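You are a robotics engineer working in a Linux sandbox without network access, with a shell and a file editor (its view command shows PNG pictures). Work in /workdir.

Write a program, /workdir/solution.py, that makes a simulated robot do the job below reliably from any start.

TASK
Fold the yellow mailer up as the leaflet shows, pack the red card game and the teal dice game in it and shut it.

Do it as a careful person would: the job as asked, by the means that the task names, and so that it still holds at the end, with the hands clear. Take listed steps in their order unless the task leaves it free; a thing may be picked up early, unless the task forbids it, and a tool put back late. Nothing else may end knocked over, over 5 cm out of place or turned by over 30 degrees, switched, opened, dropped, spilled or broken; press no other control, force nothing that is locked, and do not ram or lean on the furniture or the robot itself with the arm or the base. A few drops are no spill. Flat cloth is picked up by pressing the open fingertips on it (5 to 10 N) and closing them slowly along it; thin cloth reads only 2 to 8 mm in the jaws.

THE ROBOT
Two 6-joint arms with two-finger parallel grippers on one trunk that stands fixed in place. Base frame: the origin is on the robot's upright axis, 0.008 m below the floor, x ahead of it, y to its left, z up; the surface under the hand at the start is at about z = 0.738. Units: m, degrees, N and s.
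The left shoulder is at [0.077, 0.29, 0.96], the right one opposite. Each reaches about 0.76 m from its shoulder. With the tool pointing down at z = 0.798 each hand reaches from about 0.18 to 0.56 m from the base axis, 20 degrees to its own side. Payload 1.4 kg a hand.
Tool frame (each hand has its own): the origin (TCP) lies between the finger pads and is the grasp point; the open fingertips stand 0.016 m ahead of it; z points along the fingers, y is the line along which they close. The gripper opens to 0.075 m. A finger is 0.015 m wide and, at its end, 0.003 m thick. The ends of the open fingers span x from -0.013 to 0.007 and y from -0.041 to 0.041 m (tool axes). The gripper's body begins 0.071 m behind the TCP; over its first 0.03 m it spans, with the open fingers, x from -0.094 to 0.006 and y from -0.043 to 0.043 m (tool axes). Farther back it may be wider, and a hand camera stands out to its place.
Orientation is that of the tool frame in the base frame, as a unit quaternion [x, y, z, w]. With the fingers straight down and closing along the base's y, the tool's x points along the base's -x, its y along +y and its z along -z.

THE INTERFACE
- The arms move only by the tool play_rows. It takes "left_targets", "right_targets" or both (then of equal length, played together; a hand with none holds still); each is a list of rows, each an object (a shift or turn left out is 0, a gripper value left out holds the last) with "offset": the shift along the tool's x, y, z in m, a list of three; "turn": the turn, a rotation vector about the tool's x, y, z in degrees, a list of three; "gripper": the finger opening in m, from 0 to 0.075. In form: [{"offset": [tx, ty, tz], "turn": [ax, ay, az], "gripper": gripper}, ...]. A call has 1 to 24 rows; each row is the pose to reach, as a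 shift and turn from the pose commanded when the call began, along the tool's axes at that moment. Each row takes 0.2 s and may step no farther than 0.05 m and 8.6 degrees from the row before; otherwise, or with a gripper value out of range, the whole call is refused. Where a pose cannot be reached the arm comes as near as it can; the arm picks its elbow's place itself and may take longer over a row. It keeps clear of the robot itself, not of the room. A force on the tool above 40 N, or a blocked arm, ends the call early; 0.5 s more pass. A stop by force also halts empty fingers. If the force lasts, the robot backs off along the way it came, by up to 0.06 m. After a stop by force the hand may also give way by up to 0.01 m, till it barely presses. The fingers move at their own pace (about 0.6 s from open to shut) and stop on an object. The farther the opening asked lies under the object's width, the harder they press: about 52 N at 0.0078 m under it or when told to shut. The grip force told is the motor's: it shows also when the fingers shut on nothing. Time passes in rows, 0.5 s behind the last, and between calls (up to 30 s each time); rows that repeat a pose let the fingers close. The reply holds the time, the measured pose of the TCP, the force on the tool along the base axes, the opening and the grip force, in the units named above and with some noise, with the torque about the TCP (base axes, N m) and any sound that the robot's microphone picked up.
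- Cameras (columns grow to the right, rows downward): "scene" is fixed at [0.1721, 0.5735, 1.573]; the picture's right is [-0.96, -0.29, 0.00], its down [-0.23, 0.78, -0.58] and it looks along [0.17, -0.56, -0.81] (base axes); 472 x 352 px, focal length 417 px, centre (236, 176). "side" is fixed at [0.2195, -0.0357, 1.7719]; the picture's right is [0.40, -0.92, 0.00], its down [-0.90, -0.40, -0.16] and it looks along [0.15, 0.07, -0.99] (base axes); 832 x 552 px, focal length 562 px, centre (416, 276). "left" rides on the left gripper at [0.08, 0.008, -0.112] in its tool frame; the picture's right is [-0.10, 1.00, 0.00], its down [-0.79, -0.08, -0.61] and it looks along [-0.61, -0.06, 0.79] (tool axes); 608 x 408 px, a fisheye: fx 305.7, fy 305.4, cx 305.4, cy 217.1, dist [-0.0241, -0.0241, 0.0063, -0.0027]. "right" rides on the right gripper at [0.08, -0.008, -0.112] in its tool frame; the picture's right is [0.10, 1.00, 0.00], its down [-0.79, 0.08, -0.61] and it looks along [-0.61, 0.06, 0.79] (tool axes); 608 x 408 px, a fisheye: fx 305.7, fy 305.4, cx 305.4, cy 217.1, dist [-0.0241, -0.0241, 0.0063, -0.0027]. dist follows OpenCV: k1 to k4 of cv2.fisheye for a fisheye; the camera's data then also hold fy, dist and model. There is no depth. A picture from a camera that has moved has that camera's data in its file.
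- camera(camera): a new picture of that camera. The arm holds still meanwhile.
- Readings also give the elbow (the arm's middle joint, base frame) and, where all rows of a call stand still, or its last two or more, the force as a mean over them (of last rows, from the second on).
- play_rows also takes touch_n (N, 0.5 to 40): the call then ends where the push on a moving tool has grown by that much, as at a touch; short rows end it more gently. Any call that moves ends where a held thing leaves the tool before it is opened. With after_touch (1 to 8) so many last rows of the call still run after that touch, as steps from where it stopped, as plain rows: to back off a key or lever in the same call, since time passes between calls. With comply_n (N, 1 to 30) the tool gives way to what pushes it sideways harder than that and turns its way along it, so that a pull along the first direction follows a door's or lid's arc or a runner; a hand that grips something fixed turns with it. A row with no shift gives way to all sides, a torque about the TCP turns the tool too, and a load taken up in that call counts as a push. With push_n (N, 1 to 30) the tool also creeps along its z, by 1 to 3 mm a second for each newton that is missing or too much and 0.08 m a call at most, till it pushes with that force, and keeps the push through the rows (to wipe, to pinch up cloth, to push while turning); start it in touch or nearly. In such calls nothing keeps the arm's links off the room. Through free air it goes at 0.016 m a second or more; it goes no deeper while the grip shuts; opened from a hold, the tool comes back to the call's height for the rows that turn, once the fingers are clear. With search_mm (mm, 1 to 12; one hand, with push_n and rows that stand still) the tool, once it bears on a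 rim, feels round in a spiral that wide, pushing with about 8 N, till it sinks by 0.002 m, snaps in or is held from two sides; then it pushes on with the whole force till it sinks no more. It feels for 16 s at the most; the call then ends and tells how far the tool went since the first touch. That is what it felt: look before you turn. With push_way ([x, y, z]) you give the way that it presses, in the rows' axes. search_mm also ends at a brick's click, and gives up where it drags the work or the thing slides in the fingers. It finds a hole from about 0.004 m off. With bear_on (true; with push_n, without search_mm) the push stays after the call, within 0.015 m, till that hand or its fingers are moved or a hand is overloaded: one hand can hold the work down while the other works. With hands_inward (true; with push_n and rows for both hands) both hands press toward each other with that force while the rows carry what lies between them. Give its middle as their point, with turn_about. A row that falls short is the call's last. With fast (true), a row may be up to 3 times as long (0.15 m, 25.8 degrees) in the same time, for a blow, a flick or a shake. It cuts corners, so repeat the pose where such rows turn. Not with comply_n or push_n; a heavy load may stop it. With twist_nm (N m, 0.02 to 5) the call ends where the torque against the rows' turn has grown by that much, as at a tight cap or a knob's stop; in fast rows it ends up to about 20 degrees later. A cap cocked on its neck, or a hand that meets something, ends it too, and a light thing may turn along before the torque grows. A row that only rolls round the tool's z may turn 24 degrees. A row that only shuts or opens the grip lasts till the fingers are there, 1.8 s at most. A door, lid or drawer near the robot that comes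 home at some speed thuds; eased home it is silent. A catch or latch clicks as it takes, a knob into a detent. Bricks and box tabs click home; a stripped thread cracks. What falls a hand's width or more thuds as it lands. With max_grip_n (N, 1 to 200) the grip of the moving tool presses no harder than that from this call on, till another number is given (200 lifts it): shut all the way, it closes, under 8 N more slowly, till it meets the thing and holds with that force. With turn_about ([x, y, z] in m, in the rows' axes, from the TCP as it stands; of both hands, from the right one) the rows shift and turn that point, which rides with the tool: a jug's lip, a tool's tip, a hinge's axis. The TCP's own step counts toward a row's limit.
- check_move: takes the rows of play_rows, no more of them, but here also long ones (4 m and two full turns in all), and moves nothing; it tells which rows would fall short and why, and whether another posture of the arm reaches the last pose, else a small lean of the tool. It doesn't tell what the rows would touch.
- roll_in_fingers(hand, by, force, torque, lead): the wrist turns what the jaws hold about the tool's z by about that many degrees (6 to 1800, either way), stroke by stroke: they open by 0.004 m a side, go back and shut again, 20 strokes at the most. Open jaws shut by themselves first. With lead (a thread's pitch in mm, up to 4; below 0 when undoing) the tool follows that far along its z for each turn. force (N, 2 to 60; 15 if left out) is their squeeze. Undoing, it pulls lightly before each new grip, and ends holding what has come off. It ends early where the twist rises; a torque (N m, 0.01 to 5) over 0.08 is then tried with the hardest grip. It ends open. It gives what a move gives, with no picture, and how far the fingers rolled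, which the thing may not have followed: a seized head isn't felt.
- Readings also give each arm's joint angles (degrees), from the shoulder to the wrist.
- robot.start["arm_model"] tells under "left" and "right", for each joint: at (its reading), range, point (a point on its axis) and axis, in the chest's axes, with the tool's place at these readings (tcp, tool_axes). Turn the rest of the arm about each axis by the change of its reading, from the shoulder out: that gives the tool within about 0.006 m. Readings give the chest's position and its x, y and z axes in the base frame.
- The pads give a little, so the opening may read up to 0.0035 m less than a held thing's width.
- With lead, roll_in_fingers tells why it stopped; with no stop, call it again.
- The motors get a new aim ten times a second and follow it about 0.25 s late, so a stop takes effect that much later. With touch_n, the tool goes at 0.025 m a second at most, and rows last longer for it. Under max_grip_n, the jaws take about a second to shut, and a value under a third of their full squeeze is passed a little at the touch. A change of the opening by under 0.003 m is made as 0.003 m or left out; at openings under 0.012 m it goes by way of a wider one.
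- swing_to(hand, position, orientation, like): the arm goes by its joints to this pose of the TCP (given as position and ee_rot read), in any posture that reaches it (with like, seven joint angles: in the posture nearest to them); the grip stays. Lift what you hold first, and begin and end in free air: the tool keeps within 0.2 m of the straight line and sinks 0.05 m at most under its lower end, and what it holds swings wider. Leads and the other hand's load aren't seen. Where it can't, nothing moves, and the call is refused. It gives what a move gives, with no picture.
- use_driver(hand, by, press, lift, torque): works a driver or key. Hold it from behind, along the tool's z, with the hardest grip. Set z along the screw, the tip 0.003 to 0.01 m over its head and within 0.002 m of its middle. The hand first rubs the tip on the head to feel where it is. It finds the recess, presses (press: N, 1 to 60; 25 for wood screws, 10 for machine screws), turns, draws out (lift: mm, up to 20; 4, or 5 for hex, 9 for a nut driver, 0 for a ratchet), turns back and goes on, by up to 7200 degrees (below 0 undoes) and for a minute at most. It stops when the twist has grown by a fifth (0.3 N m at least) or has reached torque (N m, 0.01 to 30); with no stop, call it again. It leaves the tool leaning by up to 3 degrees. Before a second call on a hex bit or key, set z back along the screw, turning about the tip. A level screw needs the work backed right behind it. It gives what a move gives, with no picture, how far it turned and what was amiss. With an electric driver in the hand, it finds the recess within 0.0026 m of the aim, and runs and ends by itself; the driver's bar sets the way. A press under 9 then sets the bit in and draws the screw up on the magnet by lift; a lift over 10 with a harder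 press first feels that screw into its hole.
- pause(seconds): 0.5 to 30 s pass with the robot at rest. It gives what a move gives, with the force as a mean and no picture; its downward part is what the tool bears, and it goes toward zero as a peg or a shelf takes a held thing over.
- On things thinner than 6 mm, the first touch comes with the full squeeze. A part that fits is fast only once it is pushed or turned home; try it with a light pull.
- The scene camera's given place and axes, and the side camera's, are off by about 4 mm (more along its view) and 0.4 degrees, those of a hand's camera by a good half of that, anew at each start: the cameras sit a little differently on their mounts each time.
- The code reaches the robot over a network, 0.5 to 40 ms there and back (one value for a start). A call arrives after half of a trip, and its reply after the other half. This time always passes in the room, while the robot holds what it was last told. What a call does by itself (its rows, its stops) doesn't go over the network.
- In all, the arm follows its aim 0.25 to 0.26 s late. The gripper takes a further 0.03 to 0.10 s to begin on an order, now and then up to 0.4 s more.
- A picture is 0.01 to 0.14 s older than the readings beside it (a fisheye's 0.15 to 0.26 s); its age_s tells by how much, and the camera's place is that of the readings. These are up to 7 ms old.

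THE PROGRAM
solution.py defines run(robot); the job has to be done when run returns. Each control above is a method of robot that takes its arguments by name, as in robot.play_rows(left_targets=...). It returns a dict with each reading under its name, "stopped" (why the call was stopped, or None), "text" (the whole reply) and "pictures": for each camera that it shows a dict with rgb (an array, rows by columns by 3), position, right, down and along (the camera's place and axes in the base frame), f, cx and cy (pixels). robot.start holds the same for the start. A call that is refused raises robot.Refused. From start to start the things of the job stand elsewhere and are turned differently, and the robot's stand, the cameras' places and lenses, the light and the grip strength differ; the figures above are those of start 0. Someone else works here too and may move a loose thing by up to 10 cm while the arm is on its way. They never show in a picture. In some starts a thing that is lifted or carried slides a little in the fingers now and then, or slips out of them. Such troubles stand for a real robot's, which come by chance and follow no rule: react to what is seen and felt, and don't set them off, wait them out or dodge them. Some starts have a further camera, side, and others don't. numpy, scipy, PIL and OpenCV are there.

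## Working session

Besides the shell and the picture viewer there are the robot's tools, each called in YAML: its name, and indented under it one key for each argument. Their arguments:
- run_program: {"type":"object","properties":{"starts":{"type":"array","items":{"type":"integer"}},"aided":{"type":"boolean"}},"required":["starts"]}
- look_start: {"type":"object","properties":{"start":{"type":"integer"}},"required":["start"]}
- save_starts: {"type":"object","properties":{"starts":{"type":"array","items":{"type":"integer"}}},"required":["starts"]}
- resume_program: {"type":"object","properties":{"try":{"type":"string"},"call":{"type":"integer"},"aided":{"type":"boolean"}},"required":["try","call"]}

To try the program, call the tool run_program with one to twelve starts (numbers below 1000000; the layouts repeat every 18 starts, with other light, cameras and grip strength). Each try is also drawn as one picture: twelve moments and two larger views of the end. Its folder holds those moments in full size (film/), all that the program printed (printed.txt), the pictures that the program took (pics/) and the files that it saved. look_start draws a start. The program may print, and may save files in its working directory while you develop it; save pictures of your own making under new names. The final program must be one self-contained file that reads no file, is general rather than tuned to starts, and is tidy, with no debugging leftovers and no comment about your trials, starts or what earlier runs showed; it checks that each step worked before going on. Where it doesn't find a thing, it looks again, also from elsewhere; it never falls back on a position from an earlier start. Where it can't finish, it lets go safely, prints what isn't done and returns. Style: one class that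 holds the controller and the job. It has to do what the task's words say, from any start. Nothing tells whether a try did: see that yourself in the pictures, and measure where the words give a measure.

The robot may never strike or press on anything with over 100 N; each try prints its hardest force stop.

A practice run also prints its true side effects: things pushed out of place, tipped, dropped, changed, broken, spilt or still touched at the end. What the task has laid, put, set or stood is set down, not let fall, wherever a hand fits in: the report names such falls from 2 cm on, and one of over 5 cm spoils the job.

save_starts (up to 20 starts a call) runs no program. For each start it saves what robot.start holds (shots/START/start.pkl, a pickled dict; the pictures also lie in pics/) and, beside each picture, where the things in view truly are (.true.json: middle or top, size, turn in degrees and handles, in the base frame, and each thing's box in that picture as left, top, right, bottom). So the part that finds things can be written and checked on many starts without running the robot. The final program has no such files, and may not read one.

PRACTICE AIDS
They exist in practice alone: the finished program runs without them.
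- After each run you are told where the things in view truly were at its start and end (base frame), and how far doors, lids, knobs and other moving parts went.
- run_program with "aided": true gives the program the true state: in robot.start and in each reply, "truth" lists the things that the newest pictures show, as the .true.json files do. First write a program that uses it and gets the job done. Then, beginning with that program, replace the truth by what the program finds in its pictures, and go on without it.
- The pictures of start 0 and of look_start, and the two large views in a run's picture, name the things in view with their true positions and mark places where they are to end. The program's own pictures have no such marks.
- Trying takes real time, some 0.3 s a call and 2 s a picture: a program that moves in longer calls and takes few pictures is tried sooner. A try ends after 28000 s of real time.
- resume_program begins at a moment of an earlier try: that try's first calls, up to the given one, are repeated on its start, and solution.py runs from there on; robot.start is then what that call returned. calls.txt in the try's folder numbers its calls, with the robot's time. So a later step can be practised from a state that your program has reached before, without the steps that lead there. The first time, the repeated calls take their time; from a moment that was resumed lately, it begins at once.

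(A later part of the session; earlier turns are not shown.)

run_program:
  starts: [4821,17356,90210,250007,333341,408113,512349,600015,718293,777784,864202,999331]
  aided: false

```text
start 4821: the program ran to its end; ended at 1056 s after 660 calls; force stops 0; side effects: none; picture: runs/104_start4821/film.png
truly, at the start (base frame, m): yellow mailer middle [0.302, -0.163, 0.741], turned -89.0 degrees; red card game middle [0.454, 0.216, 0.75], turned -172.0 degrees; yellow mailer inside top [0.306, -0.163, 0.742], turned -89.0 degrees; teal dice game middle [0.364, -0.436, 0.751], turned 93.0 degrees; yellow mailer right inner wall middle [0.304, -0.351, 0.741], turned to 0.0 degrees (shut 90.0, open 0.0); yellow mailer right wall top middle [0.304, -0.319, 0.741], turned to 0.0 degrees (shut 90.0, open 0.0); yellow mailer right front ear middle [0.211, -0.282, 0.741], turned to 0.0 degrees (shut 90.0, open 0.0); yellow mailer right outer wall middle [0.303, -0.286, 0.741], turned to 0.0 degrees (shut 90.0, open 0.0); yellow mailer left inner wall middle [0.3, 0.025, 0.741], turned to 0.0 degrees (shut 90.0, open 0.0); yellow mailer right back ear middle [0.395, -0.281, 0.741], turned to 0.0 degrees (shut 90.0, open 0.0); yellow mailer left wall top middle [0.301, -0.007, 0.741], turned to 0.0 degrees (shut 90.0, open 0.0)
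truly, at the end (base frame, m): yellow mailer middle [0.37, 0.0, 0.741], turned -93.0 degrees; red card game middle [0.378, 0.034, 0.753], turned 176.0 degrees; yellow mailer inside top [0.374, 0.0, 0.742], turned -93.0 degrees; teal dice game middle [0.371, -0.033, 0.754], turned 177.0 degrees; yellow mailer right wall top middle [0.365, -0.09, 0.801], turned to 81.1 degrees (shut 90.0, open 0.0); yellow mailer left wall top middle [0.375, 0.09, 0.8], turned to 82.9 degrees (shut 90.0, open 0.0); yellow mailer right lid wing middle [0.365, -0.082, 0.776], turned to 89.9 degrees (shut 90.0, open 0.0); yellow mailer right outer wall middle [0.365, -0.093, 0.771], turned to 89.6 degrees (shut 90.0, open 0.0); yellow mailer right inner wall middle [0.365, -0.086, 0.772], turned to 98.2 degrees (shut 90.0, open 0.0); yellow mailer left front ear middle [0.339, 0.092, 0.77], turned to 89.6 degrees (shut 90.0, open 0.0); yellow mailer right back ear middle [0.4, -0.092, 0.769], turned to 89.6 degrees (shut 90.0, open 0.0); yellow mailer left lid wing middle [0.374, 0.081, 0.776], turned to 91.7 degrees (shut 90.0, open 0.0); yellow mailer right front ear middle [0.329, -0.088, 0.77], turned to 89.6 degrees (shut 90.0, open 0.0); yellow mailer left outer wall middle [0.375, 0.093, 0.771], turned to 89.6 degrees (shut 90.0, open 0.0); yellow mailer left inner wall middle [0.375, 0.086, 0.772], turned to 96.4 degrees (shut 90.0, open 0.0); yellow mailer lid middle [0.371, 0.0, 0.798], turned to 91.1 degrees (shut 90.0, open 0.0)
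truly, parts that move: yellow mailer right inner wall turns from 90 (shut) to 0 (open) degrees: 0 at the start, -0.2 to 109.4 on the way, 98.2 at the end; yellow mailer right wall top turns from 90 (shut) to 0 (open) degrees: 0 at the start, -0.9 to 98.5 on the way, 81.1 at the end; yellow mailer right front ear turns from 90 (shut) to 0 (open) degrees: 0 at the start, -56.6 to 169.6 on the way, 89.6 at the end; yellow mailer right outer wall turns from 90 (shut) to 0 (open) degrees: 0 at the start, -0.2 to 90.5 on the way, 89.6 at the end; yellow mailer left inner wall turns from 90 (shut) to 0 (open) degrees: 0 at the start, 0 to 106.4 on the way, 96.4 at the end; yellow mailer right back ear turns from 90 (shut) to 0 (open) degrees: 0 at the start, -77.8 to 170.4 on the way, 89.6 at the end; yellow mailer left wall top turns from 90 (shut) to 0 (open) degrees: 0 at the start, -1.7 to 99.2 on the way, 82.9 at the end; yellow mailer left back ear turns from 90 (shut) to 0 (open) degrees: 0 at the start, -77.8 to 166.2 on the way, 89.6 at the end
The mailer is folded, packed and shut.

start 17356: the program ran to its end; ended at 1103 s after 704 calls; force stops 1, the hardest at 40 N; side effects: none; picture: runs/104_start17356/film.png
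truly, at the start (base frame, m): yellow mailer middle [0.307, 0.066, 0.729], turned -93.0 degrees; red card game middle [0.342, 0.428, 0.738], turned -91.0 degrees; yellow mailer inside top [0.311, 0.066, 0.73], turned -93.0 degrees; teal dice game middle [0.405, -0.222, 0.739], turned 178.0 degrees; yellow mailer right outer wall middle [0.3, -0.057, 0.729], turned to 0.0 degrees (shut 90.0, open 0.0); yellow mailer right wall top middle [0.298, -0.09, 0.729], turned to 0.0 degrees (shut 90.0, open 0.0); yellow mailer right front ear middle [0.208, -0.047, 0.729], turned to -0.0 degrees (shut 90.0, open 0.0); yellow mailer right inner wall middle [0.296, -0.122, 0.729], turned to 0.0 degrees (shut 90.0, open 0.0); yellow mailer right back ear middle [0.392, -0.058, 0.729], turned to 0.0 degrees (shut 90.0, open 0.0); yellow mailer left wall top middle [0.316, 0.221, 0.729], turned to 0.0 degrees (shut 90.0, open 0.0); yellow mailer front wall middle [0.214, 0.071, 0.729], turned to 0.0 degrees (shut 90.0, open 0.0); yellow mailer left inner wall middle [0.318, 0.254, 0.729], turned to 0.0 degrees (shut 90.0, open 0.0); yellow mailer left outer wall middle [0.314, 0.189, 0.729], turned to 0.0 degrees (shut 90.0, open 0.0); yellow mailer left back ear middle [0.406, 0.179, 0.729], turned to 0.0 degrees (shut 90.0, open 0.0); yellow mailer left front ear middle [0.222, 0.189, 0.729], turned to -0.0 degrees (shut 90.0, open 0.0); yellow mailer back wall middle [0.401, 0.06, 0.729], turned to -0.0 degrees (shut 90.0, open 0.0)
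truly, at the end (base frame, m): yellow mailer middle [0.357, 0.022, 0.729], turned -91.0 degrees; red card game middle [0.362, 0.055, 0.741], turned 179.0 degrees; teal dice game middle [0.364, -0.01, 0.742], turned 178.0 degrees; yellow mailer left wall top middle [0.359, 0.112, 0.788], turned to 81.6 degrees (shut 90.0, open 0.0); yellow mailer right wall top middle [0.356, -0.068, 0.788], turned to 81.1 degrees (shut 90.0, open 0.0); yellow mailer left front ear middle [0.323, 0.113, 0.758], turned to 89.6 degrees (shut 90.0, open 0.0); yellow mailer left lid wing middle [0.358, 0.103, 0.764], turned to 91.9 degrees (shut 90.0, open 0.0); yellow mailer left inner wall middle [0.359, 0.109, 0.76], turned to 97.7 degrees (shut 90.0, open 0.0); yellow mailer left outer wall middle [0.359, 0.116, 0.759], turned to 89.6 degrees (shut 90.0, open 0.0); yellow mailer right lid wing middle [0.356, -0.059, 0.764], turned to 91.9 degrees (shut 90.0, open 0.0); yellow mailer right outer wall middle [0.356, -0.071, 0.759], turned to 89.6 degrees (shut 90.0, open 0.0); yellow mailer right inner wall middle [0.356, -0.064, 0.76], turned to 98.1 degrees (shut 90.0, open 0.0); yellow mailer lid middle [0.358, 0.022, 0.786], turned to 91.1 degrees (shut 90.0, open 0.0); yellow mailer right front ear middle [0.32, -0.067, 0.758], turned to 89.6 degrees (shut 90.0, open 0.0); yellow mailer left back ear middle [0.394, 0.112, 0.757], turned to 89.6 degrees (shut 90.0, open 0.0); yellow mailer front wall middle [0.293, 0.023, 0.758], turned to 89.2 degrees (shut 90.0, open 0.0)
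truly, parts that move: yellow mailer right outer wall turns from 90 (shut) to 0 (open) degrees: 0 at the start, -0.3 to 90.6 on the way, 89.6 at the end; yellow mailer right wall top turns from 90 (shut) to 0 (open) degrees: 0 at the start, -1.6 to 98.9 on the way, 81.1 at the end; yellow mailer right front ear turns from 90 (shut) to 0 (open) degrees: -0 at the start, -27.9 to 165.2 on the way, 89.6 at the end; yellow mailer right inner wall turns from 90 (shut) to 0 (open) degrees: 0 at the start, 0 to 109.8 on the way, 98.1 at the end; yellow mailer right back ear turns from 90 (shut) to 0 (open) degrees: 0 at the start, -78.5 to 166.7 on the way, 89.6 at the end; yellow mailer left wall top turns from 90 (shut) to 0 (open) degrees: 0 at the start, -0.2 to 99.3 on the way, 81.6 at the end; yellow mailer front wall turns from 90 (shut) to 0 (open) degrees: 0 at the start, 0 to 146.8 on the way, 89.2 at the end; yellow mailer left inner wall turns from 90 (shut) to 0 (open) degrees: 0 at the start, -0.1 to 99.9 on the way, 97.7 at the end
The mailer is folded, packed and shut.

start 90210: the program ran to its end; ended at 1147 s after 739 calls; force stops 2, the hardest at 40 N; side effects: none; picture: runs/104_start90210/film.png
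truly, at the start (base frame, m): yellow mailer middle [0.468, -0.151, 0.737], turned -98.0 degrees; red card game middle [0.521, 0.215, 0.747], turned 42.0 degrees; yellow mailer inside top [0.472, -0.152, 0.739], turned -98.0 degrees; teal dice game middle [0.527, -0.385, 0.748], turned -106.0 degrees; yellow mailer right front ear middle [0.36, -0.256, 0.737], turned to -0.0 degrees (shut 90.0, open 0.0); yellow mailer right wall top middle [0.446, -0.306, 0.737], turned to 0.0 degrees (shut 90.0, open 0.0); yellow mailer right inner wall middle [0.442, -0.338, 0.737], turned to 0.0 degrees (shut 90.0, open 0.0); yellow mailer right outer wall middle [0.451, -0.273, 0.737], turned to 0.0 degrees (shut 90.0, open 0.0); yellow mailer front wall middle [0.375, -0.138, 0.737], turned to 0.0 degrees (shut 90.0, open 0.0); yellow mailer right back ear middle [0.543, -0.281, 0.737], turned to 0.0 degrees (shut 90.0, open 0.0); yellow mailer back wall middle [0.56, -0.164, 0.737], turned to -0.0 degrees (shut 90.0, open 0.0); yellow mailer left front ear middle [0.393, -0.021, 0.737], turned to -0.0 degrees (shut 90.0, open 0.0); yellow mailer right lid wing middle [0.639, -0.28, 0.737], turned to 0.0 degrees (shut 90.0, open 0.0); yellow mailer left outer wall middle [0.485, -0.029, 0.737], turned to 0.0 degrees (shut 90.0, open 0.0); yellow mailer lid middle [0.651, -0.177, 0.737], turned to 0.0 degrees (shut 90.0, open 0.0); yellow mailer left wall top middle [0.489, 0.003, 0.737], turned to 0.0 degrees (shut 90.0, open 0.0)
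truly, at the end (base frame, m): yellow mailer middle [0.417, -0.018, 0.737], turned -93.0 degrees; red card game middle [0.42, 0.014, 0.75], turned -4.0 degrees; yellow mailer inside top [0.421, -0.018, 0.739], turned -93.0 degrees; teal dice game middle [0.42, -0.051, 0.751], turned 177.0 degrees; yellow mailer right wall top middle [0.411, -0.108, 0.797], turned to 80.3 degrees (shut 90.0, open 0.0); yellow mailer left wall top middle [0.422, 0.073, 0.797], turned to 81.1 degrees (shut 90.0, open 0.0); yellow mailer right lid wing middle [0.412, -0.098, 0.772], turned to 92.4 degrees (shut 90.0, open 0.0); yellow mailer right outer wall middle [0.411, -0.111, 0.767], turned to 89.6 degrees (shut 90.0, open 0.0); yellow mailer right inner wall middle [0.411, -0.104, 0.768], turned to 98.9 degrees (shut 90.0, open 0.0); yellow mailer right back ear middle [0.446, -0.11, 0.765], turned to 89.6 degrees (shut 90.0, open 0.0); yellow mailer right front ear middle [0.376, -0.105, 0.766], turned to 89.6 degrees (shut 90.0, open 0.0); yellow mailer left front ear middle [0.386, 0.075, 0.766], turned to 89.6 degrees (shut 90.0, open 0.0); yellow mailer left lid wing middle [0.422, 0.064, 0.772], turned to 90.4 degrees (shut 90.0, open 0.0); yellow mailer left outer wall middle [0.422, 0.076, 0.767], turned to 89.6 degrees (shut 90.0, open 0.0); yellow mailer left inner wall middle [0.422, 0.069, 0.768], turned to 98.1 degrees (shut 90.0, open 0.0); yellow mailer lid middle [0.417, -0.018, 0.794], turned to 91.4 degrees (shut 90.0, open 0.0)
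truly, parts that move: yellow mailer right front ear turns from 90 (shut) to 0 (open) degrees: -0 at the start, -68.9 to 170 on the way, 89.6 at the end; yellow mailer right wall top turns from 90 (shut) to 0 (open) degrees: 0 at the start, -1.4 to 99.2 on the way, 80.3 at the end; yellow mailer right inner wall turns from 90 (shut) to 0 (open) degrees: 0 at the start, -0.2 to 110.4 on the way, 98.9 at the end; yellow mailer right outer wall turns from 90 (shut) to 0 (open) degrees: 0 at the start, -0.1 to 90.5 on the way, 89.6 at the end; yellow mailer front wall turns from 90 (shut) to 0 (open) degrees: 0 at the start, 0 to 158 on the way, 89.3 at the end; yellow mailer right back ear turns from 90 (shut) to 0 (open) degrees: 0 at the start, -78.8 to 169.1 on the way, 89.6 at the end; yellow mailer back wall turns from 90 (shut) to 0 (open) degrees: -0 at the start, -0 to 157 on the way, 90.7 at the end; yellow mailer left front ear turns from 90 (shut) to 0 (open) degrees: -0 at the start, -68.9 to 166 on the way, 89.6 at the end
The mailer is folded, packed and shut.

start 250007: the program ran to its end; ended at 1049 s after 646 calls; force stops 0; side effects: none; picture: runs/104_start250007/film.png
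truly, at the start (base frame, m): yellow mailer middle [0.422, -0.061, 0.728], turned -93.0 degrees; red card game middle [0.533, 0.273, 0.737], turned -158.0 degrees; yellow mailer inside top [0.426, -0.061, 0.729], turned -93.0 degrees; teal dice game middle [0.478, -0.402, 0.738], turned -83.0 degrees; yellow mailer right front ear middle [0.323, -0.174, 0.728], turned to -0.0 degrees (shut 90.0, open 0.0); yellow mailer right wall top middle [0.412, -0.217, 0.728], turned to 0.0 degrees (shut 90.0, open 0.0); yellow mailer right outer wall middle [0.414, -0.184, 0.728], turned to 0.0 degrees (shut 90.0, open 0.0); yellow mailer right inner wall middle [0.41, -0.249, 0.728], turned to 0.0 degrees (shut 90.0, open 0.0); yellow mailer front wall middle [0.329, -0.055, 0.728], turned to 0.0 degrees (shut 90.0, open 0.0); yellow mailer right back ear middle [0.507, -0.185, 0.728], turned to 0.0 degrees (shut 90.0, open 0.0); yellow mailer back wall middle [0.515, -0.067, 0.728], turned to -0.0 degrees (shut 90.0, open 0.0); yellow mailer right lid wing middle [0.602, -0.176, 0.728], turned to 0.0 degrees (shut 90.0, open 0.0); yellow mailer left front ear middle [0.337, 0.063, 0.728], turned to -0.0 degrees (shut 90.0, open 0.0); yellow mailer left outer wall middle [0.429, 0.062, 0.728], turned to 0.0 degrees (shut 90.0, open 0.0); yellow mailer lid middle [0.607, -0.072, 0.728], turned to -0.0 degrees (shut 90.0, open 0.0); yellow mailer left wall top middle [0.431, 0.095, 0.728], turned to 0.0 degrees (shut 90.0, open 0.0)
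truly, at the end (base frame, m): yellow mailer middle [0.386, -0.016, 0.728], turned -92.0 degrees; red card game middle [0.391, 0.019, 0.74], turned 177.0 degrees; yellow mailer inside top [0.39, -0.016, 0.729], turned -92.0 degrees; teal dice game middle [0.388, -0.046, 0.741], turned -2.0 degrees; yellow mailer right wall top middle [0.382, -0.106, 0.787], turned to 84.4 degrees (shut 90.0, open 0.0); yellow mailer left wall top middle [0.39, 0.074, 0.787], turned to 80.6 degrees (shut 90.0, open 0.0); yellow mailer right lid wing middle [0.383, -0.097, 0.763], turned to 92.5 degrees (shut 90.0, open 0.0); yellow mailer right outer wall middle [0.382, -0.109, 0.757], turned to 89.6 degrees (shut 90.0, open 0.0); yellow mailer right inner wall middle [0.383, -0.102, 0.758], turned to 94.9 degrees (shut 90.0, open 0.0); yellow mailer right front ear middle [0.347, -0.104, 0.756], turned to 89.6 degrees (shut 90.0, open 0.0); yellow mailer left front ear middle [0.354, 0.076, 0.756], turned to 89.6 degrees (shut 90.0, open 0.0); yellow mailer left lid wing middle [0.389, 0.065, 0.763], turned to 92.0 degrees (shut 90.0, open 0.0); yellow mailer left outer wall middle [0.39, 0.078, 0.757], turned to 89.6 degrees (shut 90.0, open 0.0); yellow mailer left inner wall middle [0.39, 0.07, 0.759], turned to 98.6 degrees (shut 90.0, open 0.0); yellow mailer lid middle [0.387, -0.016, 0.784], turned to 91.2 degrees (shut 90.0, open 0.0); yellow mailer left back ear middle [0.425, 0.073, 0.755], turned to 89.6 degrees (shut 90.0, open 0.0)
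truly, parts that move: yellow mailer right front ear turns from 90 (shut) to 0 (open) degrees: -0 at the start, -29.4 to 171.1 on the way, 89.6 at the end; yellow mailer right wall top turns from 90 (shut) to 0 (open) degrees: 0 at the start, -0.3 to 98.7 on the way, 84.4 at the end; yellow mailer right outer wall turns from 90 (shut) to 0 (open) degrees: 0 at the start, -0.1 to 90.5 on the way, 89.6 at the end; yellow mailer right inner wall turns from 90 (shut) to 0 (open) degrees: 0 at the start, 0 to 108.3 on the way, 94.9 at the end; yellow mailer front wall turns from 90 (shut) to 0 (open) degrees: 0 at the start, 0 to 147.3 on the way, 89.3 at the end; yellow mailer right back ear turns from 90 (shut) to 0 (open) degrees: 0 at the start, -78 to 169.8 on the way, 89.6 at the end; yellow mailer back wall turns from 90 (shut) to 0 (open) degrees: -0 at the start, -0 to 157.5 on the way, 90.9 at the end; yellow mailer right lid wing turns from 90 (shut) to 0 (open) degrees: 0 at the start, -0.4 to 169 on the way, 92.5 at the end
The mailer is folded, packed and shut.

start 333341: the program ran to its end; ended at 1015 s after 623 calls; force stops 0; side effects: none; picture: runs/104_start333341/film.png
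truly, at the start (base frame, m): yellow mailer middle [0.345, -0.143, 0.726], turned -96.0 degrees; red card game middle [0.391, 0.204, 0.736], turned -30.0 degrees; yellow mailer inside top [0.349, -0.143, 0.728], turned -96.0 degrees; teal dice game middle [0.336, -0.41, 0.737], turned -85.0 degrees; yellow mailer left front ear middle [0.265, -0.015, 0.726], turned to -0.0 degrees (shut 90.0, open 0.0); yellow mailer right outer wall middle [0.333, -0.265, 0.726], turned to 0.0 degrees (shut 90.0, open 0.0); yellow mailer right wall top middle [0.329, -0.298, 0.726], turned to 0.0 degrees (shut 90.0, open 0.0); yellow mailer right front ear middle [0.241, -0.251, 0.726], turned to -0.0 degrees (shut 90.0, open 0.0); yellow mailer left wall top middle [0.361, 0.012, 0.726], turned to 0.0 degrees (shut 90.0, open 0.0); yellow mailer left outer wall middle [0.357, -0.02, 0.726], turned to 0.0 degrees (shut 90.0, open 0.0); yellow mailer left inner wall middle [0.364, 0.045, 0.726], turned to 0.0 degrees (shut 90.0, open 0.0); yellow mailer right inner wall middle [0.326, -0.33, 0.726], turned to 0.0 degrees (shut 90.0, open 0.0); yellow mailer right back ear middle [0.425, -0.27, 0.726], turned to 0.0 degrees (shut 90.0, open 0.0); yellow mailer front wall middle [0.252, -0.133, 0.726], turned to 0.0 degrees (shut 90.0, open 0.0); yellow mailer left back ear middle [0.449, -0.034, 0.726], turned to 0.0 degrees (shut 90.0, open 0.0); yellow mailer back wall middle [0.438, -0.152, 0.726], turned to -0.0 degrees (shut 90.0, open 0.0)
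truly, at the end (base frame, m): yellow mailer middle [0.391, -0.027, 0.726], turned -92.0 degrees; red card game middle [0.399, 0.004, 0.739], turned -3.0 degrees; yellow mailer inside top [0.395, -0.027, 0.728], turned -92.0 degrees; teal dice game middle [0.393, -0.058, 0.74], turned -2.0 degrees; yellow mailer right wall top middle [0.387, -0.117, 0.786], turned to 81.9 degrees (shut 90.0, open 0.0); yellow mailer left wall top middle [0.394, 0.063, 0.786], turned to 84.1 degrees (shut 90.0, open 0.0); yellow mailer right lid wing middle [0.387, -0.108, 0.761], turned to 92.2 degrees (shut 90.0, open 0.0); yellow mailer right outer wall middle [0.387, -0.12, 0.756], turned to 89.6 degrees (shut 90.0, open 0.0); yellow mailer right inner wall middle [0.388, -0.113, 0.757], turned to 97.4 degrees (shut 90.0, open 0.0); yellow mailer right front ear middle [0.352, -0.115, 0.755], turned to 89.6 degrees (shut 90.0, open 0.0); yellow mailer left front ear middle [0.359, 0.065, 0.755], turned to 89.6 degrees (shut 90.0, open 0.0); yellow mailer left lid wing middle [0.394, 0.054, 0.761], turned to 92.4 degrees (shut 90.0, open 0.0); yellow mailer left outer wall middle [0.395, 0.067, 0.756], turned to 89.6 degrees (shut 90.0, open 0.0); yellow mailer left inner wall middle [0.394, 0.06, 0.757], turned to 95.1 degrees (shut 90.0, open 0.0); yellow mailer lid middle [0.391, -0.027, 0.783], turned to 91.0 degrees (shut 90.0, open 0.0); yellow mailer left back ear middle [0.429, 0.062, 0.754], turned to 89.6 degrees (shut 90.0, open 0.0)
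truly, parts that move: yellow mailer left front ear turns from 90 (shut) to 0 (open) degrees: -0 at the start, -60.5 to 165.6 on the way, 89.6 at the end; yellow mailer right outer wall turns from 90 (shut) to 0 (open) degrees: 0 at the start, 0 to 90.5 on the way, 89.6 at the end; yellow mailer right wall top turns from 90 (shut) to 0 (open) degrees: 0 at the start, -1.1 to 99.2 on the way, 81.9 at the end; yellow mailer right front ear turns from 90 (shut) to 0 (open) degrees: -0 at the start, -60.5 to 169.3 on the way, 89.6 at the end; yellow mailer left wall top turns from 90 (shut) to 0 (open) degrees: 0 at the start, -1.1 to 98.3 on the way, 84.1 at the end; yellow mailer left outer wall turns from 90 (shut) to 0 (open) degrees: 0 at the start, -0.1 to 90.6 on the way, 89.6 at the end; yellow mailer left inner wall turns from 90 (shut) to 0 (open) degrees: 0 at the start, 0 to 110.6 on the way, 95.1 at the end; yellow mailer right inner wall turns from 90 (shut) to 0 (open) degrees: 0 at the start, -0.3 to 109.5 on the way, 97.4 at the end
The mailer is folded, packed and shut.

start 408113: the program ran to its end; ended at 995 s after 633 calls; force stops 0; side effects: none; picture: runs/104_start408113/film.png
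truly, at the start (base frame, m): yellow mailer middle [0.345, -0.143, 0.737], turned -96.0 degrees; red card game middle [0.391, 0.204, 0.746], turned -30.0 degrees; yellow mailer inside top [0.349, -0.143, 0.738], turned -96.0 degrees; teal dice game middle [0.336, -0.41, 0.747], turned -85.0 degrees; yellow mailer left front ear middle [0.265, -0.015, 0.737], turned to -0.0 degrees (shut 90.0, open 0.0); yellow mailer right inner wall middle [0.326, -0.33, 0.737], turned to 0.0 degrees (shut 90.0, open 0.0); yellow mailer right wall top middle [0.329, -0.298, 0.737], turned to 0.0 degrees (shut 90.0, open 0.0); yellow mailer right outer wall middle [0.333, -0.265, 0.737], turned to 0.0 degrees (shut 90.0, open 0.0); yellow mailer left wall top middle [0.361, 0.012, 0.737], turned to 0.0 degrees (shut 90.0, open 0.0); yellow mailer left outer wall middle [0.357, -0.02, 0.737], turned to 0.0 degrees (shut 90.0, open 0.0); yellow mailer left inner wall middle [0.364, 0.045, 0.737], turned to 0.0 degrees (shut 90.0, open 0.0); yellow mailer right back ear middle [0.425, -0.27, 0.737], turned to 0.0 degrees (shut 90.0, open 0.0); yellow mailer right front ear middle [0.241, -0.251, 0.737], turned to -0.0 degrees (shut 90.0, open 0.0); yellow mailer front wall middle [0.252, -0.133, 0.737], turned to 0.0 degrees (shut 90.0, open 0.0); yellow mailer left back ear middle [0.449, -0.034, 0.737], turned to 0.0 degrees (shut 90.0, open 0.0); yellow mailer right lid wing middle [0.521, -0.265, 0.737], turned to 0.0 degrees (shut 90.0, open 0.0)
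truly, at the end (base frame, m): yellow mailer middle [0.392, -0.03, 0.737], turned -93.0 degrees; red card game middle [0.402, 0.002, 0.749], turned -3.0 degrees; teal dice game middle [0.397, -0.062, 0.75], turned -2.0 degrees; yellow mailer right wall top middle [0.388, -0.12, 0.796], turned to 84.6 degrees (shut 90.0, open 0.0); yellow mailer left wall top middle [0.397, 0.06, 0.796], turned to 87.8 degrees (shut 90.0, open 0.0); yellow mailer right lid wing middle [0.388, -0.111, 0.772], turned to 92.2 degrees (shut 90.0, open 0.0); yellow mailer right outer wall middle [0.388, -0.123, 0.766], turned to 89.6 degrees (shut 90.0, open 0.0); yellow mailer right inner wall middle [0.388, -0.116, 0.767], turned to 94.7 degrees (shut 90.0, open 0.0); yellow mailer right back ear middle [0.423, -0.122, 0.764], turned to 89.6 degrees (shut 90.0, open 0.0); yellow mailer right front ear middle [0.352, -0.118, 0.765], turned to 89.6 degrees (shut 90.0, open 0.0); yellow mailer left front ear middle [0.361, 0.062, 0.765], turned to 89.6 degrees (shut 90.0, open 0.0); yellow mailer left lid wing middle [0.396, 0.051, 0.772], turned to 91.7 degrees (shut 90.0, open 0.0); yellow mailer left outer wall middle [0.397, 0.063, 0.766], turned to 89.5 degrees (shut 90.0, open 0.0); yellow mailer left inner wall middle [0.396, 0.056, 0.767], turned to 91.5 degrees (shut 90.0, open 0.0); yellow mailer lid middle [0.393, -0.03, 0.794], turned to 91.0 degrees (shut 90.0, open 0.0); yellow mailer left back ear middle [0.431, 0.058, 0.764], turned to 89.6 degrees (shut 90.0, open 0.0)
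truly, parts that move: yellow mailer left front ear turns from 90 (shut) to 0 (open) degrees: -0 at the start, -61.8 to 166.9 on the way, 89.6 at the end; yellow mailer right inner wall turns from 90 (shut) to 0 (open) degrees: 0 at the start, 0 to 98.9 on the way, 94.7 at the end; yellow mailer right wall top turns from 90 (shut) to 0 (open) degrees: 0 at the start, -1.9 to 99.2 on the way, 84.6 at the end; yellow mailer right outer wall turns from 90 (shut) to 0 (open) degrees: 0 at the start, -0.3 to 90.5 on the way, 89.6 at the end; yellow mailer left wall top turns from 90 (shut) to 0 (open) degrees: 0 at the start, -1 to 98.2 on the way, 87.8 at the end; yellow mailer left outer wall turns from 90 (shut) to 0 (open) degrees: 0 at the start, -0.8 to 90.8 on the way, 89.5 at the end; yellow mailer left inner wall turns from 90 (shut) to 0 (open) degrees: 0 at the start, -0.1 to 108.2 on the way, 91.5 at the end; yellow mailer right back ear turns from 90 (shut) to 0 (open) degrees: 0 at the start, -78.1 to 169.9 on the way, 89.6 at the end
The mailer is folded, packed and shut.

start 512349: the program ran to its end; ended at 1069 s after 664 calls; force stops 0; side effects: none; picture: runs/104_start512349/film.png
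truly, at the start (base frame, m): yellow mailer middle [0.302, -0.163, 0.722], turned -89.0 degrees; red card game middle [0.454, 0.216, 0.732], turned -172.0 degrees; yellow mailer inside top [0.306, -0.163, 0.724], turned -89.0 degrees; teal dice game middle [0.364, -0.436, 0.733], turned 93.0 degrees; yellow mailer right outer wall middle [0.303, -0.286, 0.722], turned to 0.0 degrees (shut 90.0, open 0.0); yellow mailer right wall top middle [0.304, -0.319, 0.722], turned to 0.0 degrees (shut 90.0, open 0.0); yellow mailer right front ear middle [0.211, -0.282, 0.722], turned to 0.0 degrees (shut 90.0, open 0.0); yellow mailer right inner wall middle [0.304, -0.351, 0.722], turned to 0.0 degrees (shut 90.0, open 0.0); yellow mailer right back ear middle [0.395, -0.281, 0.722], turned to 0.0 degrees (shut 90.0, open 0.0); yellow mailer front wall middle [0.209, -0.164, 0.722], turned to 0.0 degrees (shut 90.0, open 0.0); yellow mailer back wall middle [0.396, -0.162, 0.722], turned to -0.0 degrees (shut 90.0, open 0.0); yellow mailer right lid wing middle [0.49, -0.265, 0.722], turned to 0.0 degrees (shut 90.0, open 0.0); yellow mailer left outer wall middle [0.301, -0.04, 0.722], turned to 0.0 degrees (shut 90.0, open 0.0); yellow mailer lid middle [0.488, -0.161, 0.722], turned to -0.0 degrees (shut 90.0, open 0.0); yellow mailer left front ear middle [0.209, -0.045, 0.722], turned to -0.0 degrees (shut 90.0, open 0.0); yellow mailer left back ear middle [0.393, -0.044, 0.722], turned to 0.0 degrees (shut 90.0, open 0.0)
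truly, at the end (base frame, m): yellow mailer middle [0.365, -0.005, 0.722], turned -93.0 degrees; red card game middle [0.375, 0.028, 0.735], turned 176.0 degrees; yellow mailer inside top [0.369, -0.005, 0.724], turned -93.0 degrees; yellow mailer right wall top middle [0.36, -0.095, 0.782], turned to 80.6 degrees (shut 90.0, open 0.0); yellow mailer left wall top middle [0.37, 0.085, 0.782], turned to 82.5 degrees (shut 90.0, open 0.0); yellow mailer right lid wing middle [0.36, -0.087, 0.757], turned to 89.0 degrees (shut 90.0, open 0.0); yellow mailer right outer wall middle [0.36, -0.098, 0.752], turned to 89.6 degrees (shut 90.0, open 0.0); yellow mailer right inner wall middle [0.36, -0.091, 0.754], turned to 98.6 degrees (shut 90.0, open 0.0); yellow mailer left front ear middle [0.335, 0.087, 0.751], turned to 89.6 degrees (shut 90.0, open 0.0); yellow mailer right back ear middle [0.395, -0.097, 0.75], turned to 89.6 degrees (shut 90.0, open 0.0); yellow mailer left lid wing middle [0.37, 0.077, 0.757], turned to 89.5 degrees (shut 90.0, open 0.0); yellow mailer right front ear middle [0.324, -0.093, 0.751], turned to 89.6 degrees (shut 90.0, open 0.0); yellow mailer left outer wall middle [0.371, 0.088, 0.752], turned to 89.6 degrees (shut 90.0, open 0.0); yellow mailer left inner wall middle [0.37, 0.081, 0.753], turned to 96.8 degrees (shut 90.0, open 0.0); yellow mailer lid middle [0.366, -0.005, 0.779], turned to 91.0 degrees (shut 90.0, open 0.0); yellow mailer left back ear middle [0.405, 0.083, 0.75], turned to 89.6 degrees (shut 90.0, open 0.0)
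truly, parts that move: yellow mailer right outer wall turns from 90 (shut) to 0 (open) degrees: 0 at the start, 0 to 90.5 on the way, 89.6 at the end; yellow mailer right wall top turns from 90 (shut) to 0 (open) degrees: 0 at the start, -1.3 to 99.4 on the way, 80.6 at the end; yellow mailer right front ear turns from 90 (shut) to 0 (open) degrees: 0 at the start, -65.5 to 170.8 on the way, 89.6 at the end; yellow mailer right inner wall turns from 90 (shut) to 0 (open) degrees: 0 at the start, -0.2 to 109.1 on the way, 98.6 at the end; yellow mailer right back ear turns from 90 (shut) to 0 (open) degrees: 0 at the start, -77.5 to 171.3 on the way, 89.6 at the end; yellow mailer front wall turns from 90 (shut) to 0 (open) degrees: 0 at the start, 0 to 157 on the way, 89.3 at the end; yellow mailer back wall turns from 90 (shut) to 0 (open) degrees: -0 at the start, -0 to 160.2 on the way, 91.1 at the end; yellow mailer right lid wing turns from 90 (shut) to 0 (open) degrees: 0 at the start, 0 to 169 on the way, 89 at the end
The mailer is folded, packed and shut.

start 600015: the program ran to its end; ended at 1014 s after 635 calls; force stops 0; side effects: none; picture: runs/104_start600015/film.png
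truly, at the start (base frame, m): yellow mailer middle [0.369, -0.066, 0.733], turned -104.0 degrees; red card game middle [0.392, 0.307, 0.742], turned 127.0 degrees; yellow mailer inside top [0.372, -0.067, 0.734], turned -104.0 degrees; teal dice game middle [0.482, -0.372, 0.743], turned -94.0 degrees; yellow mailer left front ear middle [0.307, 0.071, 0.733], turned to -0.0 degrees (shut 90.0, open 0.0); yellow mailer front wall middle [0.278, -0.044, 0.733], turned to 0.0 degrees (shut 90.0, open 0.0); yellow mailer left outer wall middle [0.398, 0.053, 0.733], turned to 0.0 degrees (shut 90.0, open 0.0); yellow mailer left wall top middle [0.405, 0.085, 0.733], turned to 0.0 degrees (shut 90.0, open 0.0); yellow mailer left inner wall middle [0.413, 0.117, 0.733], turned to 0.0 degrees (shut 90.0, open 0.0); yellow mailer left back ear middle [0.486, 0.027, 0.733], turned to 0.0 degrees (shut 90.0, open 0.0); yellow mailer right inner wall middle [0.324, -0.249, 0.733], turned to 0.0 degrees (shut 90.0, open 0.0); yellow mailer right front ear middle [0.251, -0.159, 0.733], turned to -0.0 degrees (shut 90.0, open 0.0); yellow mailer back wall middle [0.46, -0.088, 0.733], turned to -0.0 degrees (shut 90.0, open 0.0); yellow mailer right wall top middle [0.332, -0.218, 0.733], turned to 0.0 degrees (shut 90.0, open 0.0); yellow mailer right outer wall middle [0.339, -0.186, 0.733], turned to 0.0 degrees (shut 90.0, open 0.0); yellow mailer right back ear middle [0.43, -0.203, 0.733], turned to 0.0 degrees (shut 90.0, open 0.0)
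truly, at the end (base frame, m): yellow mailer middle [0.388, -0.001, 0.733], turned -91.0 degrees; red card game middle [0.401, 0.032, 0.745], turned 178.0 degrees; yellow mailer inside top [0.392, -0.001, 0.734], turned -91.0 degrees; teal dice game middle [0.392, -0.034, 0.746], turned 179.0 degrees; yellow mailer right wall top middle [0.386, -0.091, 0.792], turned to 81.2 degrees (shut 90.0, open 0.0); yellow mailer left wall top middle [0.39, 0.09, 0.792], turned to 81.2 degrees (shut 90.0, open 0.0); yellow mailer right lid wing middle [0.386, -0.082, 0.767], turned to 91.6 degrees (shut 90.0, open 0.0); yellow mailer right outer wall middle [0.386, -0.094, 0.762], turned to 89.6 degrees (shut 90.0, open 0.0); yellow mailer right inner wall middle [0.386, -0.087, 0.764], turned to 98.1 degrees (shut 90.0, open 0.0); yellow mailer left front ear middle [0.354, 0.09, 0.761], turned to 89.6 degrees (shut 90.0, open 0.0); yellow mailer right back ear middle [0.421, -0.092, 0.76], turned to 89.6 degrees (shut 90.0, open 0.0); yellow mailer right front ear middle [0.35, -0.09, 0.761], turned to 89.6 degrees (shut 90.0, open 0.0); yellow mailer left lid wing middle [0.39, 0.081, 0.767], turned to 91.8 degrees (shut 90.0, open 0.0); yellow mailer left outer wall middle [0.39, 0.093, 0.762], turned to 89.6 degrees (shut 90.0, open 0.0); yellow mailer left inner wall middle [0.39, 0.086, 0.764], turned to 98.0 degrees (shut 90.0, open 0.0); yellow mailer lid middle [0.389, -0.001, 0.789], turned to 91.1 degrees (shut 90.0, open 0.0)
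truly, parts that move: yellow mailer left front ear turns from 90 (shut) to 0 (open) degrees: -0 at the start, -52 to 168.9 on the way, 89.6 at the end; yellow mailer front wall turns from 90 (shut) to 0 (open) degrees: 0 at the start, 0 to 152.9 on the way, 89.3 at the end; yellow mailer left outer wall turns from 90 (shut) to 0 (open) degrees: 0 at the start, -0.2 to 90.5 on the way, 89.6 at the end; yellow mailer left wall top turns from 90 (shut) to 0 (open) degrees: 0 at the start, -1.3 to 99.3 on the way, 81.2 at the end; yellow mailer left inner wall turns from 90 (shut) to 0 (open) degrees: 0 at the start, 0 to 109.6 on the way, 98 at the end; yellow mailer left back ear turns from 90 (shut) to 0 (open) degrees: 0 at the start, -78.3 to 170 on the way, 89.6 at the end; yellow mailer right inner wall turns from 90 (shut) to 0 (open) degrees: 0 at the start, -0.1 to 110.4 on the way, 98.1 at the end; yellow mailer right front ear turns from 90 (shut) to 0 (open) degrees: -0 at the start, -52 to 171.6 on the way, 89.6 at the end
The mailer is folded, packed and shut.

start 718293: the program ran to its end; ended at 1068 s after 665 calls; force stops 1, the hardest at 40 N; side effects: none; picture: runs/104_start718293/film.png
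truly, at the start (base frame, m): yellow mailer middle [0.369, -0.066, 0.728], turned -104.0 degrees; red card game middle [0.392, 0.307, 0.738], turned 127.0 degrees; yellow mailer inside top [0.372, -0.067, 0.73], turned -104.0 degrees; teal dice game middle [0.482, -0.372, 0.739], turned -94.0 degrees; yellow mailer left front ear middle [0.307, 0.071, 0.728], turned to -0.0 degrees (shut 90.0, open 0.0); yellow mailer left wall top middle [0.405, 0.085, 0.728], turned to 0.0 degrees (shut 90.0, open 0.0); yellow mailer left inner wall middle [0.413, 0.117, 0.728], turned to 0.0 degrees (shut 90.0, open 0.0); yellow mailer left outer wall middle [0.398, 0.053, 0.728], turned to 0.0 degrees (shut 90.0, open 0.0); yellow mailer front wall middle [0.278, -0.044, 0.728], turned to 0.0 degrees (shut 90.0, open 0.0); yellow mailer left back ear middle [0.486, 0.027, 0.728], turned to 0.0 degrees (shut 90.0, open 0.0); yellow mailer back wall middle [0.46, -0.088, 0.728], turned to -0.0 degrees (shut 90.0, open 0.0); yellow mailer right front ear middle [0.251, -0.159, 0.728], turned to -0.0 degrees (shut 90.0, open 0.0); yellow mailer left lid wing middle [0.575, -0.01, 0.728], turned to 0.0 degrees (shut 90.0, open 0.0); yellow mailer right outer wall middle [0.339, -0.186, 0.728], turned to 0.0 degrees (shut 90.0, open 0.0); yellow mailer right inner wall middle [0.324, -0.249, 0.728], turned to 0.0 degrees (shut 90.0, open 0.0); yellow mailer lid middle [0.549, -0.11, 0.728], turned to 0.0 degrees (shut 90.0, open 0.0)
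truly, at the end (base frame, m): yellow mailer middle [0.387, -0.003, 0.728], turned -88.0 degrees; red card game middle [0.398, 0.032, 0.741], turned -178.0 degrees; yellow mailer inside top [0.391, -0.003, 0.73], turned -88.0 degrees; teal dice game middle [0.394, -0.032, 0.742], turned -178.0 degrees; yellow mailer right wall top middle [0.389, -0.093, 0.788], turned to 83.9 degrees (shut 90.0, open 0.0); yellow mailer left wall top middle [0.384, 0.087, 0.787], turned to 85.4 degrees (shut 90.0, open 0.0); yellow mailer right lid wing middle [0.389, -0.085, 0.763], turned to 89.2 degrees (shut 90.0, open 0.0); yellow mailer right outer wall middle [0.389, -0.096, 0.758], turned to 89.6 degrees (shut 90.0, open 0.0); yellow mailer right inner wall middle [0.389, -0.089, 0.759], turned to 95.3 degrees (shut 90.0, open 0.0); yellow mailer right front ear middle [0.353, -0.094, 0.757], turned to 89.6 degrees (shut 90.0, open 0.0); yellow mailer left front ear middle [0.348, 0.086, 0.757], turned to 89.6 degrees (shut 90.0, open 0.0); yellow mailer right back ear middle [0.424, -0.092, 0.756], turned to 89.6 degrees (shut 90.0, open 0.0); yellow mailer left lid wing middle [0.384, 0.079, 0.763], turned to 89.4 degrees (shut 90.0, open 0.0); yellow mailer left outer wall middle [0.384, 0.091, 0.758], turned to 89.5 degrees (shut 90.0, open 0.0); yellow mailer left inner wall middle [0.384, 0.084, 0.759], turned to 93.9 degrees (shut 90.0, open 0.0); yellow mailer lid middle [0.387, -0.003, 0.785], turned to 91.0 degrees (shut 90.0, open 0.0)
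truly, parts that move: yellow mailer left front ear turns from 90 (shut) to 0 (open) degrees: -0 at the start, -54.3 to 166.1 on the way, 89.6 at the end; yellow mailer left wall top turns from 90 (shut) to 0 (open) degrees: 0 at the start, -0.9 to 99.5 on the way, 85.4 at the end; yellow mailer left inner wall turns from 90 (shut) to 0 (open) degrees: 0 at the start, 0 to 110.4 on the way, 93.9 at the end; yellow mailer left outer wall turns from 90 (shut) to 0 (open) degrees: 0 at the start, -0.6 to 90.5 on the way, 89.5 at the end; yellow mailer front wall turns from 90 (shut) to 0 (open) degrees: 0 at the start, 0 to 153.6 on the way, 89.3 at the end; yellow mailer left back ear turns from 90 (shut) to 0 (open) degrees: 0 at the start, -78.4 to 169.6 on the way, 89.6 at the end; yellow mailer back wall turns from 90 (shut) to 0 (open) degrees: -0 at the start, -0 to 155.7 on the way, 91.1 at the end; yellow mailer right front ear turns from 90 (shut) to 0 (open) degrees: -0 at the start, -54.3 to 168.3 on the way, 89.6 at the end
The mailer is folded, packed and shut.

start 777784: the program ran to its end; ended at 1079 s after 693 calls; force stops 1, the hardest at 40 N; side effects: none; picture: runs/104_start777784/film.png
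truly, at the start (base frame, m): yellow mailer middle [0.307, 0.066, 0.725], turned -93.0 degrees; red card game middle [0.342, 0.428, 0.735], turned -91.0 degrees; yellow mailer inside top [0.311, 0.066, 0.727], turned -93.0 degrees; teal dice game middle [0.405, -0.222, 0.736], turned 178.0 degrees; yellow mailer left inner wall middle [0.318, 0.254, 0.725], turned to 0.0 degrees (shut 90.0, open 0.0); yellow mailer left wall top middle [0.316, 0.221, 0.725], turned to 0.0 degrees (shut 90.0, open 0.0); yellow mailer right outer wall middle [0.3, -0.057, 0.725], turned to 0.0 degrees (shut 90.0, open 0.0); yellow mailer right wall top middle [0.298, -0.09, 0.725], turned to 0.0 degrees (shut 90.0, open 0.0); yellow mailer left outer wall middle [0.314, 0.189, 0.725], turned to 0.0 degrees (shut 90.0, open 0.0); yellow mailer right front ear middle [0.208, -0.047, 0.725], turned to -0.0 degrees (shut 90.0, open 0.0); yellow mailer right inner wall middle [0.296, -0.122, 0.725], turned to 0.0 degrees (shut 90.0, open 0.0); yellow mailer left front ear middle [0.222, 0.189, 0.725], turned to -0.0 degrees (shut 90.0, open 0.0); yellow mailer left back ear middle [0.406, 0.179, 0.725], turned to 0.0 degrees (shut 90.0, open 0.0); yellow mailer right back ear middle [0.392, -0.058, 0.725], turned to 0.0 degrees (shut 90.0, open 0.0); yellow mailer front wall middle [0.214, 0.071, 0.725], turned to 0.0 degrees (shut 90.0, open 0.0); yellow mailer back wall middle [0.401, 0.06, 0.725], turned to -0.0 degrees (shut 90.0, open 0.0)
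truly, at the end (base frame, m): yellow mailer middle [0.359, 0.024, 0.725], turned -91.0 degrees; red card game middle [0.362, 0.058, 0.738], turned 179.0 degrees; yellow mailer inside top [0.363, 0.024, 0.727], turned -91.0 degrees; teal dice game middle [0.366, -0.007, 0.739], turned -179.0 degrees; yellow mailer left wall top middle [0.36, 0.115, 0.785], turned to 82.2 degrees (shut 90.0, open 0.0); yellow mailer right wall top middle [0.357, -0.066, 0.785], turned to 80.5 degrees (shut 90.0, open 0.0); yellow mailer left front ear middle [0.324, 0.115, 0.754], turned to 89.6 degrees (shut 90.0, open 0.0); yellow mailer left lid wing middle [0.36, 0.106, 0.76], turned to 89.5 degrees (shut 90.0, open 0.0); yellow mailer left inner wall middle [0.36, 0.111, 0.756], turned to 97.0 degrees (shut 90.0, open 0.0); yellow mailer left outer wall middle [0.36, 0.118, 0.755], turned to 89.6 degrees (shut 90.0, open 0.0); yellow mailer right lid wing middle [0.358, -0.057, 0.76], turned to 91.5 degrees (shut 90.0, open 0.0); yellow mailer right outer wall middle [0.357, -0.069, 0.755], turned to 89.6 degrees (shut 90.0, open 0.0); yellow mailer right inner wall middle [0.357, -0.062, 0.756], turned to 98.7 degrees (shut 90.0, open 0.0); yellow mailer lid middle [0.36, 0.024, 0.782], turned to 91.5 degrees (shut 90.0, open 0.0); yellow mailer right back ear middle [0.393, -0.066, 0.753], turned to 89.6 degrees (shut 90.0, open 0.0); yellow mailer right front ear middle [0.322, -0.065, 0.754], turned to 89.6 degrees (shut 90.0, open 0.0)
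truly, parts that move: yellow mailer left inner wall turns from 90 (shut) to 0 (open) degrees: 0 at the start, -0.2 to 105.6 on the way, 97 at the end; yellow mailer left wall top turns from 90 (shut) to 0 (open) degrees: 0 at the start, -1.1 to 99.3 on the way, 82.2 at the end; yellow mailer right outer wall turns from 90 (shut) to 0 (open) degrees: 0 at the start, -1.1 to 90.5 on the way, 89.6 at the end; yellow mailer right wall top turns from 90 (shut) to 0 (open) degrees: 0 at the start, -0.9 to 98.8 on the way, 80.5 at the end; yellow mailer left outer wall turns from 90 (shut) to 0 (open) degrees: 0 at the start, -0.1 to 90.5 on the way, 89.6 at the end; yellow mailer right front ear turns from 90 (shut) to 0 (open) degrees: -0 at the start, -27.9 to 166.3 on the way, 89.6 at the end; yellow mailer right inner wall turns from 90 (shut) to 0 (open) degrees: 0 at the start, 0 to 109.7 on the way, 98.7 at the end; yellow mailer left front ear turns from 90 (shut) to 0 (open) degrees: -0 at the start, -27.9 to 168.8 on the way, 89.6 at the end
The mailer is folded, packed and shut.

start 864202: the program ran to its end; ended at 1095 s after 706 calls; force stops 1, the hardest at 40 N; side effects: none; picture: runs/104_start864202/film.png
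truly, at the start (base frame, m): yellow mailer middle [0.307, 0.066, 0.735], turned -93.0 degrees; red card game middle [0.342, 0.428, 0.745], turned -91.0 degrees; yellow mailer inside top [0.311, 0.066, 0.737], turned -93.0 degrees; teal dice game middle [0.405, -0.222, 0.746], turned 178.0 degrees; yellow mailer right outer wall middle [0.3, -0.057, 0.735], turned to 0.0 degrees (shut 90.0, open 0.0); yellow mailer left wall top middle [0.316, 0.221, 0.735], turned to 0.0 degrees (shut 90.0, open 0.0); yellow mailer left outer wall middle [0.314, 0.189, 0.735], turned to 0.0 degrees (shut 90.0, open 0.0); yellow mailer left inner wall middle [0.318, 0.254, 0.735], turned to 0.0 degrees (shut 90.0, open 0.0); yellow mailer right wall top middle [0.298, -0.09, 0.735], turned to 0.0 degrees (shut 90.0, open 0.0); yellow mailer right front ear middle [0.208, -0.047, 0.735], turned to -0.0 degrees (shut 90.0, open 0.0); yellow mailer right inner wall middle [0.296, -0.122, 0.735], turned to 0.0 degrees (shut 90.0, open 0.0); yellow mailer left back ear middle [0.406, 0.179, 0.735], turned to 0.0 degrees (shut 90.0, open 0.0); yellow mailer left front ear middle [0.222, 0.189, 0.735], turned to -0.0 degrees (shut 90.0, open 0.0); yellow mailer front wall middle [0.214, 0.071, 0.735], turned to 0.0 degrees (shut 90.0, open 0.0); yellow mailer right back ear middle [0.392, -0.058, 0.735], turned to 0.0 degrees (shut 90.0, open 0.0); yellow mailer back wall middle [0.401, 0.06, 0.735], turned to -0.0 degrees (shut 90.0, open 0.0)
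truly, at the end (base frame, m): yellow mailer middle [0.372, 0.011, 0.735], turned -91.0 degrees; red card game middle [0.378, 0.044, 0.748], turned 180.0 degrees; teal dice game middle [0.378, -0.024, 0.749], turned 180.0 degrees; yellow mailer right wall top middle [0.371, -0.079, 0.795], turned to 81.0 degrees (shut 90.0, open 0.0); yellow mailer left wall top middle [0.373, 0.101, 0.795], turned to 81.6 degrees (shut 90.0, open 0.0); yellow mailer left front ear middle [0.337, 0.101, 0.764], turned to 89.6 degrees (shut 90.0, open 0.0); yellow mailer right lid wing middle [0.371, -0.07, 0.77], turned to 92.1 degrees (shut 90.0, open 0.0); yellow mailer right outer wall middle [0.371, -0.083, 0.765], turned to 89.6 degrees (shut 90.0, open 0.0); yellow mailer right inner wall middle [0.371, -0.075, 0.766], turned to 98.2 degrees (shut 90.0, open 0.0); yellow mailer left lid wing middle [0.373, 0.092, 0.77], turned to 92.0 degrees (shut 90.0, open 0.0); yellow mailer right front ear middle [0.335, -0.079, 0.764], turned to 89.6 degrees (shut 90.0, open 0.0); yellow mailer left outer wall middle [0.373, 0.104, 0.765], turned to 89.6 degrees (shut 90.0, open 0.0); yellow mailer left inner wall middle [0.373, 0.097, 0.766], turned to 97.6 degrees (shut 90.0, open 0.0); yellow mailer lid middle [0.372, 0.011, 0.792], turned to 91.1 degrees (shut 90.0, open 0.0); yellow mailer left back ear middle [0.408, 0.101, 0.763], turned to 89.6 degrees (shut 90.0, open 0.0); yellow mailer front wall middle [0.308, 0.012, 0.765], turned to 89.3 degrees (shut 90.0, open 0.0)
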